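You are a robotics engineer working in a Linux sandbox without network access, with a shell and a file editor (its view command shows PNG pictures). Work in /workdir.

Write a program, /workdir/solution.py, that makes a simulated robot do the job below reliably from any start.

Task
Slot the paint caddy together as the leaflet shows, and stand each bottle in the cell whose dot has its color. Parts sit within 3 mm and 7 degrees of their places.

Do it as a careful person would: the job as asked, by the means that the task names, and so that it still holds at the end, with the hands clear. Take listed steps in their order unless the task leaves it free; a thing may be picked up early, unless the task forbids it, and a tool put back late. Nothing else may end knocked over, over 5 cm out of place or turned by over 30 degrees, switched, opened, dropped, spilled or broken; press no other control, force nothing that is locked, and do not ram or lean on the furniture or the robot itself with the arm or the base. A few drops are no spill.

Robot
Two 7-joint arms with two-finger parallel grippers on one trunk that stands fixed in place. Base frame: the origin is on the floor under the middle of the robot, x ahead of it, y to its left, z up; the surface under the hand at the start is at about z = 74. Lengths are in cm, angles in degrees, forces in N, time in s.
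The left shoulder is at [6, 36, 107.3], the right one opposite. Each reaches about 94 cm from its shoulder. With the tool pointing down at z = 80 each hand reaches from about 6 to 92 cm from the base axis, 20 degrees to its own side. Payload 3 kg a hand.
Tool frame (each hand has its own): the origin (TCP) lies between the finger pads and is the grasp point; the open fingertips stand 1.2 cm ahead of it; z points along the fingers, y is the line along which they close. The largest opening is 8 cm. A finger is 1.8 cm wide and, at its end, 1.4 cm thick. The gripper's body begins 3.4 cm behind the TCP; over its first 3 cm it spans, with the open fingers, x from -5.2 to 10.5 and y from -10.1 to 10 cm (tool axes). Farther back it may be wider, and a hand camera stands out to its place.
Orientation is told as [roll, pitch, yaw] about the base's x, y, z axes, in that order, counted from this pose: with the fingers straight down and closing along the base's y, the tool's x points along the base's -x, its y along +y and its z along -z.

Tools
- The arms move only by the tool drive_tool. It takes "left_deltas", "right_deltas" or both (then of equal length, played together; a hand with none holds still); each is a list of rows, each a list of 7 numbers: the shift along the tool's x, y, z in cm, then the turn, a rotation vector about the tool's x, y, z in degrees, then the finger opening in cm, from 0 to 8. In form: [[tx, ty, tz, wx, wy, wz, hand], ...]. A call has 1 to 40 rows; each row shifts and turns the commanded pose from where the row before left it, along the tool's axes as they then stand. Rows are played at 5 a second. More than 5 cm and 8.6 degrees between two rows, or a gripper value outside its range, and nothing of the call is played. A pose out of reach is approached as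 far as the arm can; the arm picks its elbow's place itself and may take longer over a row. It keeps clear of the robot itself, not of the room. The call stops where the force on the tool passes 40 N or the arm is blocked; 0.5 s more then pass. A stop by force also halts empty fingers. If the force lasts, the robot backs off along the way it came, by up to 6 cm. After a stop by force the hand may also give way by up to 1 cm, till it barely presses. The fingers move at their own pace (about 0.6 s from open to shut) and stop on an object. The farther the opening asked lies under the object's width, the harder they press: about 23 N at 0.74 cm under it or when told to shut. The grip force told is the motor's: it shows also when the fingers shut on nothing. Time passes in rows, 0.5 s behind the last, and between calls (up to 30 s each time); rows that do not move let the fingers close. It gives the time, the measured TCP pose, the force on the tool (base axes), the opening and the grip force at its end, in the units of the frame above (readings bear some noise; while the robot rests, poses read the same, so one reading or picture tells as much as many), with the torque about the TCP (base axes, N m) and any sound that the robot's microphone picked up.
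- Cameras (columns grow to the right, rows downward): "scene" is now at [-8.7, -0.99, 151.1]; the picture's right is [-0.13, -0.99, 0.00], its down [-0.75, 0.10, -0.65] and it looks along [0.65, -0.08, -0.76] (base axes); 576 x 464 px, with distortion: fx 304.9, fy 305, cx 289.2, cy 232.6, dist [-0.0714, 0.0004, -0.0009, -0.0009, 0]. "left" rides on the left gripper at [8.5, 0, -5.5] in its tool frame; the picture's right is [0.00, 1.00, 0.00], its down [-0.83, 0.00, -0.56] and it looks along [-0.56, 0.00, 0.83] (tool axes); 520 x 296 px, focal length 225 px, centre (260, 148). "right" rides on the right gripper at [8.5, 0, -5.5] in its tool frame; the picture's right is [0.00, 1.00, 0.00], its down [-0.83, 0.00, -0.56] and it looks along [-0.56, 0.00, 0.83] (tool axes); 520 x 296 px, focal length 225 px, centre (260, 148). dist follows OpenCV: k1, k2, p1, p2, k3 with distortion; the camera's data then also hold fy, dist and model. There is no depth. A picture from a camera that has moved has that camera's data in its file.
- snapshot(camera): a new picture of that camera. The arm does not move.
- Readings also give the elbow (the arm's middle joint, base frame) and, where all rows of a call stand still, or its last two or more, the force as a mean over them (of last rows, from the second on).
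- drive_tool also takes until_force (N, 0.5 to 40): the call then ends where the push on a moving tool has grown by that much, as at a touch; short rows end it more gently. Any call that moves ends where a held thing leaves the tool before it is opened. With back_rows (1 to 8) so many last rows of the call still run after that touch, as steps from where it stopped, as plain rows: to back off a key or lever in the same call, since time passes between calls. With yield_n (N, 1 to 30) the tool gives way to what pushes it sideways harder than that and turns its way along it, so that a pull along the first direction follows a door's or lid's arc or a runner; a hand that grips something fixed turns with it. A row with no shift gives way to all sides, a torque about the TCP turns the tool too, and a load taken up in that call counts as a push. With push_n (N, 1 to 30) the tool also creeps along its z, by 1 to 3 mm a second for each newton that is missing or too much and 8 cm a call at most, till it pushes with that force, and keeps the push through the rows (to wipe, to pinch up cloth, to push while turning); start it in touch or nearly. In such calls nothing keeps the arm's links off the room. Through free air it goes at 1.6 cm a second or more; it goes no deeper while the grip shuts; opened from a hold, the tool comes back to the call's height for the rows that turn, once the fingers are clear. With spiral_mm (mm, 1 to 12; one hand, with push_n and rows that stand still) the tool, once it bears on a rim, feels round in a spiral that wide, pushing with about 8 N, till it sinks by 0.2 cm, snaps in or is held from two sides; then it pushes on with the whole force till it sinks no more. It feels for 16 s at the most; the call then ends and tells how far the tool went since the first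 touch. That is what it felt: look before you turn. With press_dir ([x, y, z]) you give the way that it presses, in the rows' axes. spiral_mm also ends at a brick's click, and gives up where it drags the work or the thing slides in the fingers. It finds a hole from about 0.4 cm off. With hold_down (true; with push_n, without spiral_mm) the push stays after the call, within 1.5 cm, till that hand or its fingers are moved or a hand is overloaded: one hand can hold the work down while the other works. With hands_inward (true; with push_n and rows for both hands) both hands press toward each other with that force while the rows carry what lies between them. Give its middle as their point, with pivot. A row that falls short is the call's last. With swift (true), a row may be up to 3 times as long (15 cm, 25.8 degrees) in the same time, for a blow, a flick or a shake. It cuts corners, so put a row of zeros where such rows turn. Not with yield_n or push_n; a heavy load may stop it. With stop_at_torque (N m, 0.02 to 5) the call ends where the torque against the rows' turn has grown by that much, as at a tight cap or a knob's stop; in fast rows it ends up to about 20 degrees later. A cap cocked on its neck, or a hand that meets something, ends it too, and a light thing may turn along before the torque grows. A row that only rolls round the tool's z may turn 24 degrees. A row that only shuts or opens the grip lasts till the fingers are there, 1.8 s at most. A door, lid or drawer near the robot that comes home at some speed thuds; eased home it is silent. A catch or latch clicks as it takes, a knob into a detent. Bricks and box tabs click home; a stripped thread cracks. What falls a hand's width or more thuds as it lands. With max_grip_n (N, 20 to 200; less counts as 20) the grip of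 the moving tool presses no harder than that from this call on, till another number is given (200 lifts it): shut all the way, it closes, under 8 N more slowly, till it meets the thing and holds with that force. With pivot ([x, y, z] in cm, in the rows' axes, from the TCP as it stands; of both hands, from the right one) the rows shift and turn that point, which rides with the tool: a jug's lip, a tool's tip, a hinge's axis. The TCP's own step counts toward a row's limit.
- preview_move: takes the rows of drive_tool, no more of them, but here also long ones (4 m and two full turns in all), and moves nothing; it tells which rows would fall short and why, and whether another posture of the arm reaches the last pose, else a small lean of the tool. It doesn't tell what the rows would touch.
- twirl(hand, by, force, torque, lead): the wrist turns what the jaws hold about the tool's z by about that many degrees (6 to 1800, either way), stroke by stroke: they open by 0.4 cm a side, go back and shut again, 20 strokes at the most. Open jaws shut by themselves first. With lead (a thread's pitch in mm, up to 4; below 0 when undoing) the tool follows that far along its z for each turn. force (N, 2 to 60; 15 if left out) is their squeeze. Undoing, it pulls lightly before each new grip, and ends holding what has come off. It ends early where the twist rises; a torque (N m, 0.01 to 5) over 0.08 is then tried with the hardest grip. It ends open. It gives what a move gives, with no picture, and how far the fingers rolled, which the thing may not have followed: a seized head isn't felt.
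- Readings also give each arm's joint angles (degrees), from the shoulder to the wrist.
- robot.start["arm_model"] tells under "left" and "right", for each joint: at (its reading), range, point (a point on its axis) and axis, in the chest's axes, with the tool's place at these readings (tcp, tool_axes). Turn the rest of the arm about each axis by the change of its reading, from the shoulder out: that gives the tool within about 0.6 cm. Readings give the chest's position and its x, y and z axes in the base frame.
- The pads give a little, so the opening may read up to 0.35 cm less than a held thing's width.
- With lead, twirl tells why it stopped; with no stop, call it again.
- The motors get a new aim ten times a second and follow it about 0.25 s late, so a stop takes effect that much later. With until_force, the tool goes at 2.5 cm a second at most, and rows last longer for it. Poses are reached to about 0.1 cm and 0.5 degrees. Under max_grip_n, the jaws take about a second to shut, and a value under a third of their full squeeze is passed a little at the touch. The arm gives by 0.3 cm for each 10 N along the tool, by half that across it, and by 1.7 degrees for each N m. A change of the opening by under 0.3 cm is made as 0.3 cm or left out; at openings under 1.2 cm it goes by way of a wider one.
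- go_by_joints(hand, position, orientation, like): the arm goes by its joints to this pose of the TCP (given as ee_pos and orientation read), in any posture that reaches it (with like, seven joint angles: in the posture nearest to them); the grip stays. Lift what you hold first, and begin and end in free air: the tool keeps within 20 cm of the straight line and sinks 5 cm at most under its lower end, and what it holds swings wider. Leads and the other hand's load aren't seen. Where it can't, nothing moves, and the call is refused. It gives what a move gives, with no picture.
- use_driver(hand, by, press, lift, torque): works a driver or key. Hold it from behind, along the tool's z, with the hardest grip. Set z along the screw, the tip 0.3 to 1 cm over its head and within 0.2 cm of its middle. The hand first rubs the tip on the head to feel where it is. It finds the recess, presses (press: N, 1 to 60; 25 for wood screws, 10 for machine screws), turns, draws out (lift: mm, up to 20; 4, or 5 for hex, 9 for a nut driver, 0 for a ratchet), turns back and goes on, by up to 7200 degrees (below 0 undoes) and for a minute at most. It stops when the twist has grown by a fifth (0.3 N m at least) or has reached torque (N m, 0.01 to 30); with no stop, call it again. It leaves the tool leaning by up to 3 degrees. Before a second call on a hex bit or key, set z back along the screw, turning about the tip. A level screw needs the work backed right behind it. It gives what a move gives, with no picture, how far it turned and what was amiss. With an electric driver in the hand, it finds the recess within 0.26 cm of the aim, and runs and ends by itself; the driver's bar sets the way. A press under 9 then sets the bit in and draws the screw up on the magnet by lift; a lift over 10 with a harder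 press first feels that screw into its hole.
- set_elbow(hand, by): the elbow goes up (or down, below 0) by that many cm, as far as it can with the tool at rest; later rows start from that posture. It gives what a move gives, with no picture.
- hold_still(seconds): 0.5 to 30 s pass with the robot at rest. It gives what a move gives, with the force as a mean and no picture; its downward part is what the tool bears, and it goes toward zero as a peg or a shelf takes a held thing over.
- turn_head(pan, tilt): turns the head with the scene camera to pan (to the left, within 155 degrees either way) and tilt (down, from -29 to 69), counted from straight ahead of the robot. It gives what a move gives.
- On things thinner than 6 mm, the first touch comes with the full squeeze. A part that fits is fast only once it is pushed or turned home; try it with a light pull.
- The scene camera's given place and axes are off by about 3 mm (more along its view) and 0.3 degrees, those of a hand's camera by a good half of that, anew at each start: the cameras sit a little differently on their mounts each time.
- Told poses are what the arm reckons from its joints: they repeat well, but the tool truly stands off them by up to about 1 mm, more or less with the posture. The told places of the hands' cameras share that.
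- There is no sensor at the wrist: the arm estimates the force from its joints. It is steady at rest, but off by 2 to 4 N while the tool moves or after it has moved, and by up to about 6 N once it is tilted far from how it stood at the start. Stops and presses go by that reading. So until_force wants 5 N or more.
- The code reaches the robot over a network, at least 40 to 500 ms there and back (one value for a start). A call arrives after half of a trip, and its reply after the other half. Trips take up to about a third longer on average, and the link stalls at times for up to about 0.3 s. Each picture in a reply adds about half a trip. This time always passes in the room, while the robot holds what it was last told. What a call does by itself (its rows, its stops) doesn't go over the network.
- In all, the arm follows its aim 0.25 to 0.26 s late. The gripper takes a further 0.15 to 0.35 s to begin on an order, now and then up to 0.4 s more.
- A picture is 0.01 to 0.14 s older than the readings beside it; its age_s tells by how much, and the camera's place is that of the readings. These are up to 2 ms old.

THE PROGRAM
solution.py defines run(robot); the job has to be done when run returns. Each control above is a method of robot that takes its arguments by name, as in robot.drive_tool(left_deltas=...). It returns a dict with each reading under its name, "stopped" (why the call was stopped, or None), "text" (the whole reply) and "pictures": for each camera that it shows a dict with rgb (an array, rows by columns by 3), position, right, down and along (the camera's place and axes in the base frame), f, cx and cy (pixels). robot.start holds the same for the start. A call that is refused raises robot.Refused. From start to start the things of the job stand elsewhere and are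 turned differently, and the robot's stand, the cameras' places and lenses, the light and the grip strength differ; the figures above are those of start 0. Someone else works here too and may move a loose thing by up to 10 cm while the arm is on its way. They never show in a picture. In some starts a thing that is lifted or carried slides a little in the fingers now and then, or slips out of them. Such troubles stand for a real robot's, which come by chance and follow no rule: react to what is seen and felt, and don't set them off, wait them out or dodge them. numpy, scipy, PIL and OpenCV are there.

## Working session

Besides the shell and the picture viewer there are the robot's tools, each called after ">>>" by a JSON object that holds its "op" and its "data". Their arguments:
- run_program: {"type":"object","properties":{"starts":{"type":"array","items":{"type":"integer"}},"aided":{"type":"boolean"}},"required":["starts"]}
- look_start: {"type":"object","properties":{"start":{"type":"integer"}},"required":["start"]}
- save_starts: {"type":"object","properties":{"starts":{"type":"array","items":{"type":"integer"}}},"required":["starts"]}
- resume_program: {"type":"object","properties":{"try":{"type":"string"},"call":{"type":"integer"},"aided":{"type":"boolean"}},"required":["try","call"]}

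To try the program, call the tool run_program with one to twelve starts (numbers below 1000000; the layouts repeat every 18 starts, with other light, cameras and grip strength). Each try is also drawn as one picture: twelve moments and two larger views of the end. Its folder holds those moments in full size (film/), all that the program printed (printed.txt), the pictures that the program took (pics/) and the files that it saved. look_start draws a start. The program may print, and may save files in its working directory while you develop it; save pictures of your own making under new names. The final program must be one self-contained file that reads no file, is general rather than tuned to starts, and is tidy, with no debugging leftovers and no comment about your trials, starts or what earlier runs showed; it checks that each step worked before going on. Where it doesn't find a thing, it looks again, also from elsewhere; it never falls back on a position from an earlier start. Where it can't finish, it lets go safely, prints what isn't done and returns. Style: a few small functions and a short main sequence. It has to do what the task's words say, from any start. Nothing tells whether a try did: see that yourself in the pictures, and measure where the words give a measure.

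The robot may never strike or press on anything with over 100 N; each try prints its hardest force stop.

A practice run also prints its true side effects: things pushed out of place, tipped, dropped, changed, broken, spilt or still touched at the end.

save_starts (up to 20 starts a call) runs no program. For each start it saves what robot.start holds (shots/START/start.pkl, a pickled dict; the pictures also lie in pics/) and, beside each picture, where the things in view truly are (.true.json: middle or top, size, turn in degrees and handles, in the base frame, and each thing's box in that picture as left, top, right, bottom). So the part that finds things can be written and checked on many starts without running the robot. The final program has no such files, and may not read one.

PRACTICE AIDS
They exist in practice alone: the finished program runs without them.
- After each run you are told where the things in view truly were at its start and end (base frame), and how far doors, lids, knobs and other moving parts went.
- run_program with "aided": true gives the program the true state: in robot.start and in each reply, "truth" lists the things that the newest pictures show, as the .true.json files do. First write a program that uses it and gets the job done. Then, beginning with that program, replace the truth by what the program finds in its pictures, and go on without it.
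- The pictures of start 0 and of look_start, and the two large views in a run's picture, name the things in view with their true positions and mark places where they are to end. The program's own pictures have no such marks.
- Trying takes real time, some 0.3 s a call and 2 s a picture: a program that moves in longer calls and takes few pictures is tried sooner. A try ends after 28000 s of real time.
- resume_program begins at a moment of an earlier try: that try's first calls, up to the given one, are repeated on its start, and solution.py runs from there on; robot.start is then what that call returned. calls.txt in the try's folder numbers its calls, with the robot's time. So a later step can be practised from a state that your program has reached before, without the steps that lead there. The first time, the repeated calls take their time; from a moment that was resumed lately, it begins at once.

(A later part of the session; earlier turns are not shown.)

```bash
cd /workdir && cat dev/p8_steps.py; cat dev/dbg.py
```

```text
# ---------------------------------------------------------------- taking and setting

# Where a part is tried, from where it seems to belong, along the tool's x and y: any other part, and a divider.
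DITHERS = np.array([[(0, 0), (-0.08, 0), (0.22, 0), (-0.3, 0), (0, 0.14), (0, -0.14)],
                    [(0.03, 0), (0.08, 0), (0.15, 0), (-0.09, 0), (0.03, 0.07), (0.03, -0.07)]])


def lookouts(bench, hand, shape, grip):
    """Two tool poses, the handier first, above and to the side of a grip: they show a plate's faces too."""
    aside, relief = 3 if shape is BOTTLE else 3 + shape.height / 3, bench.relief()
    poses = [shifted(grip @ pose(Y * sign * aside), Z * 6) for sign in (1, -1, 0)]
    poses = [shifted(T, Z * max(0, relief.lift(hand.cloud(T, hand_cloud(hand.opening)), 1.6))) for T in poses]
    sides = sorted(poses[:2], key=lambda T: hand.stretch(T) + 0.3 * norm(T[:2, 3] - bench.base[:2, 3]))
    return [hand.within_reach(T) for T in [T for T in sides if hand.stretch(T, 0) < 72] + poses[2:]][:2]


def sight(bench, hand, thing, grip):
    """Corrects a thing's pose by looking at it from near where it will be gripped, unless it is hidden from there."""
    poses, views = lookouts(bench, hand, thing.shape, grip), []
    for T in poses if thing.fallen else [shifted(grip, Z * 6)] if thing.shape is BOTTLE else poses[:1]:
        bench.call(hand, T)
        views.append(hand.look())
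    if sum(len(outline_of(view, [thing], bench.things(thing))) for view in views) < 30:
        note('  hidden')  # DEV
        return
    sure, seen = (settle if thing.fallen else refine)(thing, views, bench.things(thing))
    note('  seen', rel(inv(thing.pose) @ seen.pose), '%.2f' % sure, true_error(seen))  # DEV
    if sure < 0.25:
        bench.loose.remove(thing)
        bench.phantoms.append(thing)
        raise Trouble(f'the {thing.shape.name} is not where it was')
    move = min((inv(thing.pose) @ T for T in alike(thing.shape, seen.pose)), key=lambda T: norm(turn_of(T)))
    if thing.shape is HANDLE and not thing.fallen:
        move[:3, 3] *= Y    # its ends do not show from here
    thing.pose = thing.pose @ move


def close_on(hand, shape, where, grip):
    """Slides the open fingers over a thing at a pose and shuts them."""
    goal = where @ grip.pose
    hand.move(goal @ pose(Z * grip.sink), step=0.25 if grip.sink else 0.5, until_force=6 if grip.sink else 10)
    if norm(hand.pose[:3, 3] - goal[:3, 3]) > 0.25 + grip.sink and (inv(goal) @ hand.pose)[2, 3] < -0.25:
        raise Trouble(f'the hand met something on its way to the {shape.name}')
    hand.grip(0)
    if not -0.4 < hand.width - grip.width < 0.25:
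        raise Trouble(f'the fingers did not close on the {shape.name}')
    held = inv(grip.pose)
    hand.load = Thing(shape, shifted(held, (inv(hand.pose) @ where - held)[:3, 3] * (1, 0, 1)))
    hand.taken, hand.change = hand.load.pose, np.zeros(2)


def take(bench, thing, way):
    """Looks at a thing from close by, grips it and lifts it a little."""
    hand, grip, turn = way.hand, way.grip, inv(thing.pose) @ way.start
    note('TAKE', thing.shape.name, 'FALLEN' * bool(thing.fallen), thing.middle - bench.base[:3, 3], hand.side, 'cost %.1f' % way.cost, 'grip', rel(grip.pose @ DOWN).round(), grip.width, 'pick', np.hstack(hand.angles(way.start @ grip.pose)[:2]).round(), 'put', np.hstack(hand.angles(way.goal @ grip.pose)[:2]).round(), way.goal[2, 3].round(1))  # DEV
    hand.opening = min(grip.width + grip.slack, 8)
    sight(bench, hand, thing, way.start @ grip.pose)
    goal = thing.pose @ turn @ grip.pose
    hand.travel(shifted(goal, way_out(goal) * 3.7), bench.relief())
    close_on(hand, thing.shape, thing.pose @ turn, grip)
    bench.loose.remove(thing)
    view, hand.origin = hand.look(), thing.pose @ turn
    doubt = 5 if thing.fallen else 1
    spread = doubt * np.array([0.05, 0.05, 0.05, 0.3, 0.2, 0.3])
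    steps = doubt * block((-0.08, 0.08), (0, 0), (-0.04, 0.04), step=0.02)
    held = scan(hand.held, [view], shifts(steps), bench.things(), 0.2 * norm(steps))[1]
    hand.load.pose = hand.taken = inv(hand.pose) @ fit([held], [view], spread, bench.things(), spans=(2, 1.5))[0]
    hand.load.seat = thing.seat
    note('  grip', rel(grip.pose @ hand.load.pose), hand.width, true_error(hand.held))  # DEV
    hand.move(shifted(hand.pose, Z * 2), step=0.5)


def track(hand, view, others, swung=False):
    """Finds how far the held thing has slid down between the pads since it was taken, or swung at a touch."""
    shape, taken = hand.load.shape, hand.pose @ hand.taken
    steps = grid(np.arange(-0.32, 1.6, 0.08), np.arange(-8, 8.1, 1) if swung else [0]).reshape(-1, 2)
    steps = steps[hand.change[0] + steps[:, 0] > -0.1]
    poses = [shifted(hand.pose @ spin(Y, swing) @ hand.taken, -Z * slide) for slide, swing in hand.change + steps]
    costs = np.abs(steps) @ ((0.2, shape.height / 1700) if swung else (0.04, 0))
    score, thing = scan(Thing(shape, taken), [view], inv(taken) @ poses, others, costs)
    T, share = fit([thing], [view], [0.03, 0.05, 0.06, 0.3, 0.5, 0.3], others, spans=(2.5, 1.5, 1.5))
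    if share > 0.2:
        hand.change = hand.change + steps[norm((poses - thing.pose).reshape(-1, 16)).argmin()]
        hand.load.pose = inv(hand.pose) @ T
    note('  track', hand.change, rel(inv(taken) @ T), '%.2f %.2f' % (score, share), true_error(hand.held))  # DEV


def observe(bench, hand, swung=False):
    """Corrects the poses of the caddy and of the held thing, and gives the view."""
    view = hand.look()
    bench.follow_caddy([view], bench.loose + [hand.held])
    track(hand, view, bench.things(), swung)
    return view


def let_go(hand):
    hand.load = None
    hand.grip(min(hand.width + 0.8, 8))
    hand.move(shifted(hand.pose, way_out(hand.pose) * 4), step=1.5)


def confirm(bench, hand, seat):
    """Looks whether the plate that the hand has just left is home in its seat."""
    bench.call(hand, lookouts(bench, hand, seat.shape, shifted(hand.pose, -4 * Z))[0])
    view = hand.look()
    bench.follow_caddy([view], bench.loose + [bench.seated(seat)])
    score, thing = bench.in_seat(seat, [view])
    note('  confirm', rel(inv(bench.seated(seat).pose) @ thing.pose), '%.2f' % score)  # DEV
    if score < 0.25 or not bench.sits(thing, seat):
        raise Trouble(f'the {seat.shape.name} is not home in its place')


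def insert(bench, hand, seat, goal):
    """Brings the held thing over its seat, lines it up by sight and lowers it in."""
    shape, goal = seat.shape, inv(bench.base) @ goal
    drop = goal[2, 3] - seat.pose[2, 3]
    entry = (GROOVE if shape is DIVIDER else SIDE.height) - drop

    def aim(offset):
        return bench.base @ shifted(goal, offset) @ inv(hand.load.pose)

    bench.call(hand, aim(X * np.sign(goal[0, 3]) * (shape is BOTTLE) + Z * (entry + 2.5)))
    observe(bench, hand)
    axes = unit((inv(bench.base) @ hand.pose)[:3, :2].T * (1, 1, 0))
    for dither in DITHERS[int(shape is DIVIDER)] @ axes:
        hand.move(aim(Z * (entry + 0.8)), step=1)
        observe(bench, hand)
        hand.move(aim(dither + Z * (entry + 0.3)))
        touched = hand.move(aim(dither - Z * 0.3 * (drop < 0.1)), step=0.3, until_force=7)
        left = (inv(bench.base @ goal) @ hand.held.pose)[2, 3]
        note('  push', dither, touched, 'left %.2f' % left, hand.reply[hand.side + '_force'])  # DEV
        if left < (0.25 if shape is DIVIDER else 1.0):
            let_go(hand)
            if shape is not BOTTLE:
                confirm(bench, hand, seat)
            bench.filled.append(seat)
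            return
        hand.move(shifted(hand.pose, Z * (entry + 0.8 - left)), step=1)
        view = observe(bench, hand, swung=shape is not HANDLE or abs(left - NOTCH - 0.2) > 0.2)
        unlocked = [other for other in bench.filled if shape is not DIVIDER and not bench.locked(other)]
        if not all(bench.sits(bench.in_seat(other, [view])[1], other) for other in unlocked):
            break
    raise Trouble(f'the {shape.name} does not go into its place')


def set_down(bench, hand, goal):
    """Lowers the held thing till it rests at a goal, feeling for the gap if that is in a rack, and lets go."""
    thing = hand.load
    bench.call(hand, shifted(goal, Z * 4) @ inv(thing.pose))
    track(hand, hand.look(), bench.things())
    for aside in (0, 0.12, -0.12, 0.24, -0.24, 0.36, -0.36):
        aim = goal @ pose(Y * aside) @ inv(thing.pose)
        hand.move(shifted(aim, Z * 2.7), step=1)
        touched = hand.move(shifted(aim, Z * -0.5), step=0.3, until_force=6)
        note('  down', aside, touched, 'left %.2f' % (hand.pose[2, 3] - aim[2, 3]))  # DEV
        left = hand.pose[2, 3] - aim[2, 3]
        if left < 1.05:
            let_go(hand)
            thing.pose, thing.fallen = goal, goal[2, 3] > MAT + 2 or (thing.shape is not BOTTLE and goal[2, 2] < 0.98)
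            bench.loose.append(thing)
            return
        hand.move(shifted(hand.pose, Z * (2.8 - left)), step=1)
        if left > 2.35 or thing.shape is BOTTLE:
            break
    raise Trouble(f'something is in the way where the {thing.shape.name} should stand')


def track_sag(hand, views):
    """Finds how a plate that is held by its edges has turned between the pads."""
    turns = np.array([pose(turn=turn) for turn in block((-14, 14), (-7, 7), (0, 0), step=0.7)])
    found = [settle(hand.held, views, ())]
    for swing in range(-39, 40, 13):
        load = spin(Y, swing) @ hand.load.pose
        found.append(settle(scan(Thing(hand.load.shape, hand.pose @ load), views, inv(load) @ turns @ load)[1], views, ()))
    sure, seen = max(found, key=lambda result: result[0] - norm(turn_of(inv(hand.held.pose) @ result[1].pose)) / 300)
    note('  sag', rel(inv(hand.pose) @ seen.pose @ inv(hand.load.pose)), ' '.join('%.2f' % f[0] for f in found), true_error(seen))  # DEV
    if sure > 0.3:
        hand.load.pose = inv(hand.pose) @ seen.pose


def pass_on(bench, first, second):
    """Hands the plate that one plan's hand holds over to the other's."""
    giver, taker, shape = first.hand, second.hand, first.hand.load.shape
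    giver.move(shifted(giver.pose, Z * 4), step=1)
    track_sag(giver, [giver.look()])
    bench.call(giver, first.goal @ inv(giver.load.pose))
    view = giver.look()
    track_sag(giver, [view])
    note('  PASS', rel(second.grip.pose @ DOWN).round(), rel(first.goal).round(), np.hstack(taker.angles(first.goal @ second.grip.pose)[:2]).round())  # DEV
    taker.opening = second.grip.width + second.grip.slack
    away = unit(taker.pose[:3, 3] - giver.pose[:3, 3]) * (0, 1, 0)
    back = second.grip.pose @ pose(-10 * Z)
    taker.travel(shifted(giver.held.pose @ back, away * 10), bench.relief())
    taker.move(giver.held.pose @ back, step=2.5)
    track_sag(giver, [view, taker.look()])
    where = giver.held.pose
    taker.move(where @ back, where @ back @ pose(6 * Z), step=2.5)
    close_on(taker, shape, where, second.grip)
    taker.origin, giver.load = second.goal, None
    giver.grip(min(giver.width + first.grip.slack, 8))
    giver.move(giver.pose @ pose(-10 * Z), shifted(giver.pose @ pose(-10 * Z), -away * 10), step=2.5)


def carry(bench, thing, way, onward=None, seat=None):
    """Carries out a plan, into a seat or on by the other hand, unless a bottle has to be set aside first."""
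    for bottle in in_the_way(bench, thing, way)[:1]:
        thing, onward, seat = bottle, None, None
        way = plan(bench, bottle, top_grips(BOTTLE), resting_goals(bench, bottle))
    last = onward or way
    try:
        take(bench, thing, way)
        if onward:
            pass_on(bench, way, onward)
        if seat:
            insert(bench, last.hand, seat, last.goal)
        else:
            set_down(bench, last.hand, last.goal)
    except Trouble:
        way.hand.failed += [T @ way.grip.pose for T in (way.start, way.goal)]
        raise


def plan_righting(bench, thing):
    """The plans, for one hand or two, that bring a fallen thing back on its feet."""
    if thing.shape is not BOTTLE or thing.pose[2, 2] > 0.3:
        with suppress(NoWay):
            return [plan(bench, thing, tight_grips(thing.shape), resting_goals(bench, thing))]
    return [plan_standing(bench, thing)] if thing.shape is BOTTLE else plan_passing(bench, thing)


def put_right(bench, thing):
    carry(bench, thing, *plan_righting(bench, thing))


def clear_round(bench, thing):
    """Moves the standing plate or bottle that is nearest to a fallen thing away from it."""
    def distance(other):
        return norm((other.cloud - thing.middle)[:, :2]).min()

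    seats = {bench.seated(seat): seat for seat in bench.filled if seat.shape is DIVIDER and not bench.locked(seat)}
    standing = [other for other in bench.loose if other.pose[2, 2] > 0.97 and other is not thing] + list(seats)
    for other in sorted((other for other in standing if distance(other) < 9), key=distance):
        places = {T.tobytes(): (cost, T, None) for cost, T in resting_goals(bench, other)}
        if other.shape is DIVIDER:
            places |= {T.tobytes(): (cost, T, seat) for seat in bench.open_seats(DIVIDER) for cost, T in seat_goals(bench, seat)}
        goals = [(cost, T) for cost, T, _ in places.values() if distance(Thing(other.shape, T)) > 9.5]
        if other in seats:
            bench.filled.remove(seats[other])
            bench.loose.append(other)
        try:
            way = plan(bench, other, tight_grips(other.shape), goals)
        except NoWay:
            if other in seats:
                bench.filled.append(seats[other])
                bench.loose.remove(other)
            continue
        note('CLEAR')  # DEV
        return carry(bench, other, way, seat=places[way.goal.tobytes()][2])
    raise NoWay(f'nothing round the {thing.shape.name} can be moved')


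def drag(bench, thing):
    """Presses the shut fingers on a fallen thing and draws it into the open."""
    way = plan_drag(bench, thing)
    hand, by = way.hand, (way.goal - way.start)[:3, 3]
    note('DRAG', thing.shape.name, thing.middle - bench.base[:3, 3], 'by', by, hand.side, np.hstack(hand.angles(way.start)[:2]).round())  # DEV
    hand.opening = 0
    bench.call(hand, shifted(way.start, Z * 2))
    if not hand.move(shifted(way.start, Z * -1), step=0.3, until_force=5):
        raise Trouble(f'the {thing.shape.name} is not where it was')
    count, axes = int(norm(by) / 0.5), hand.pose[:3, :3]
    hand.drive([np.r_[by @ axes / count, 0, 0, 0]] * count, push_n=8, press_dir=(-Z @ axes).tolist())
    note('  dragged', hand.measured[:3, 3] - way.goal[:3, 3], hand.reply[hand.side + '_force'], hand.reply['stopped'])  # DEV
    hand.pose = hand.measured
    hand.move(shifted(hand.pose, Z * 4))
    hand.opening = 8


def advance(bench):
    """Does the next piece of the job that can be done; what has fallen comes first."""
    fallen = sorted((thing for thing in bench.loose if thing.fallen), key=lambda thing: (thing.pose[2, 2] > 0.99, -thing.middle[2]))
    for remedy, thing in itertools.product((put_right, clear_round, drag), fallen):
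        with suppress(NoWay):
            remedy(bench, thing)
            bench.known = False
            return
    seat = bench.open_seats()[0]
    due = [thing for thing in bench.loose if thing.shape is seat.shape and (thing.shape is not BOTTLE or thing.seat)]
    due.sort(key=lambda thing: (not thing.upright, norm((thing.middle - bench.base[:3, 3]) * (0.5, 1, 0))))
    for thing in due:
        with suppress(NoWay):
            if not thing.upright:
                return put_right(bench, thing)
            way = plan(bench, thing, top_grips(thing.shape), seat_goals(bench, thing.seat or seat))
            return carry(bench, thing, way, seat=thing.seat or seat)
    for thing in due:
        thing.fallen = True
    raise NoWay(f'no {seat.shape.name} can be {"reached" if due else "found"}')


def clear_hands(bench):
    """Puts back what a hand still holds, or else lowers it till it rests, and draws both hands away."""
    for hand in sorted(bench.hands, key=lambda hand: hand.load is not None):
        with suppress(Trouble):
            if hand.load:
                set_down(bench, hand, hand.origin)
        with suppress(Trouble):
            if hand.load:
                hand.move(shifted(hand.pose, Z * (TABLE - hand.held.cloud[:, 2].min())), step=0.3, until_force=6)
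        with suppress(Trouble):
            let_go(hand)
        hand.opening = 8


def run(robot):
    bench, troubles = Bench(robot), []
    for _ in range(60):
        try:
            if not bench.known or not bench.open_seats():
                bench.survey()
            if not bench.open_seats():
                break
            advance(bench)
        except Trouble as trouble:
            note('TROUBLE', trouble)  # DEV
            troubles.append(str(trouble))
            clear_hands(bench)
            bench.known = False
            if len(troubles) > 11 or troubles[-3:] == [str(trouble)] * 3 and isinstance(trouble, NoWay):
                break
    for hand in bench.hands:
        with suppress(Trouble):
            bench.park(hand)
    note('OPEN', len(bench.open_seats()))  # DEV
    if bench.open_seats():
        print('Not done: still to go into the caddy are', dict(Counter(seat.shape.name for seat in bench.open_seats())))
        print('The last troubles:', '; '.join(troubles[-3:]))
    else:
        print('The caddy is built, and each bottle stands in the cell of its colour.')


# ---- development wrapper
import pickle, time, traceback, random
np.set_printoptions(precision=2, suppress=True, linewidth=200)
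MAXCALLS, MAXWALL = 1700, 2100
_LOG, _DUMPS, _T0, _NOW = [], [], time.time(), {}
DROPS = globals().get('DROPS', lambda rng: {})
def note(*a):
    with open('notes.txt', 'a') as f: print('[%d %.0f]' % (_NOW.get('n', 0), _NOW.get('time', 0)), *a, file=f)
def rel(T): return np.r_[T[:3, 3], turn_of(T)]
def true_error(thing):
    ts = [t for t in _NOW.get('truth') or [] if thing.shape.name in t['name']]
    if not ts: return ''
    t = min(ts, key=lambda t: norm(np.array(t['centre']) - thing.middle))
    d = thing.middle - t['centre']
    return 'err %s tilt %s' % (d, t['tilt']) if norm(d) < 3 else ''
def dump(b, views, earlier):
    th = lambda t: (t.shape.name, t.pose, t.fallen, t.seat and b.seats.index(t.seat))
    _DUMPS.append(dict(n=_NOW['n'], views=[v.n for v in views], earlier=[v and v.n for v in earlier], base=b.base, home=b.home, dots=b.dots, area=b.area,
                       loose=[th(t) for t in b.loose], filled=[b.seats.index(s) for s in b.filled], racks=[(r.shape.plate.name, r.pose) for r in b.racks],
                       mounts={h.side: h.mount for h in b.hands}, start={k: v for k, v in _NOW['start'].items() if k != 'pictures'}))
_look = Hand.look
def _look2(self):
    v = _look(self); v.n = _NOW['n']; return v
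Hand.look = _look2
_travel = Hand.travel
def _travel2(self, goal, relief):
    if self.load:
        k = self.load.shape.name; _NOW[k] = _NOW.get(k, 0) + 1
        _NOW['drop'] = _NOW['drops'].get((k, _NOW[k]))
    _travel(self, goal, relief)
Hand.travel = _travel2
class Spy:
    def __init__(s, robot):
        s.r, s.start, s.Refused = robot, robot.start, robot.Refused
        _NOW.update(robot.start); _NOW['n'] = 0; _NOW['start'] = robot.start
        _NOW['drops'] = DROPS(random.Random(int(robot.start['pictures']['scene']['rgb'].sum())))
        if _NOW['drops']: note('drops', _NOW['drops'])
    def __getattr__(s, name):
        def call(**kw):
            if _NOW['n'] > MAXCALLS or time.time() - _T0 > MAXWALL: raise SystemExit('DEV cap')
            drop = _NOW.pop('drop', None) if name == 'drive_tool' else None
            if drop is not None:
                key = [k for k in kw if 'deltas' in k][0]; rows = kw[key]; j = min(int(drop * (len(rows) - 2)) if drop < 1 else min(drop, len(rows) - 2), 32)
                rows = (rows + [[0.] * 7] * 6)[:j + 6]; w = min(_NOW[key[:-6] + 'width'] + 1.0, 8.)
                kw[key] = [r[:6] + [w if j <= i < j + 3 else 0.] for i, r in enumerate(rows)]
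            r = getattr(s.r, name)(**kw)
            _NOW['n'] += 1
            if drop is not None:
                r = dict(r); r['stopped'] = 'forced'; r[key[:-6] + 'width'] = 0.0; note('FORCED DROP', drop, r[key[:-6] + 'ee_pos'])
            if name == 'snapshot':
                p = dict(r['pictures'][kw['camera']]); p['rgb'] = cv2.imencode('.png', p['rgb'])[1]
                _LOG.append((_NOW['n'], kw['camera'], p, {k: v for k, v in _NOW.items() if k.startswith(('left', 'right', 'time'))}, r.get('truth')))
                if r.get('truth') is not None: _NOW['truth'] = r['truth']
            else:
                _NOW.update({k: v for k, v in r.items() if k != 'truth'})
                if name != 'preview_move':
                    side = 'left' if 'left_deltas' in kw or kw.get('hand') == 'left' else 'right'
                    extra = [l for l in r['text'].split('\n') if not l.startswith(('left_', 'right_', 'time', 'chest', 'head pan', 'left joints allow', 'right joints allow'))]
                    with open('moves.txt', 'a') as f: print(_NOW['n'], r['time'], name[:5], side[0], r[side + '_ee_pos'], r[side + '_orientation'], 'F', r[side + '_force'], 'w', r[side + '_width'], r[side + '_gripper_force'], 'E', np.round(r[side + '_elbow']).astype(int), 'q', *np.round(r[side + '_joint angles']).astype(int), {k: v for k, v in kw.items() if 'deltas' not in k} or '', ' '.join(extra)[:260], file=f)
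            return r
        return call
_run = run
def run(robot):
    try:
        _run(Spy(robot))
    except BaseException:
        note(traceback.format_exc()[-900:])
    finally:
        pickle.dump(_LOG, open('log.pkl', 'wb')); pickle.dump(_DUMPS, open('dumps.pkl', 'wb')); note('wall', round(time.time() - _T0), 'cpu', round(time.process_time()))
```

```bash
cd /workdir && cat > dev/final.sh <<'EOF'
#!/bin/bash
# final.sh : the clean build
cd /workdir; cat dev/p[0-9]*_*.py | grep -v '# DEV$' > solution.py; python3 -m py_compile solution.py
grep -nE 'note\(|dump\(|true_error|[^_a-z]rel\(|truth|DEV|open\(' solution.py; wc -l solution.py; awk 'length>125' solution.py | wc -l
EOF
bash dev/final.sh; python3 -m pyflakes solution.py 2>&1 | head; cp solution.py dev/final_a.py; awk 'length>125 {print FILENAME": "FNR": "length}' solution.py | head -80 | tr '\n' ' '
```

```text
1711 solution.py
18
python3.13: No module named pyflakes
solution.py: 462: 133 solution.py: 500: 128 solution.py: 504: 131 solution.py: 507: 135 solution.py: 570: 128 solution.py: 651: 130 solution.py: 671: 126 solution.py: 677: 140 solution.py: 1079: 131 solution.py: 1158: 128 solution.py: 1167: 129 solution.py: 1217: 126 solution.py: 1247: 128 solution.py: 1269: 127 solution.py: 1335: 136 solution.py: 1342: 126 solution.py: 1622: 129 solution.py: 1655: 132 
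```

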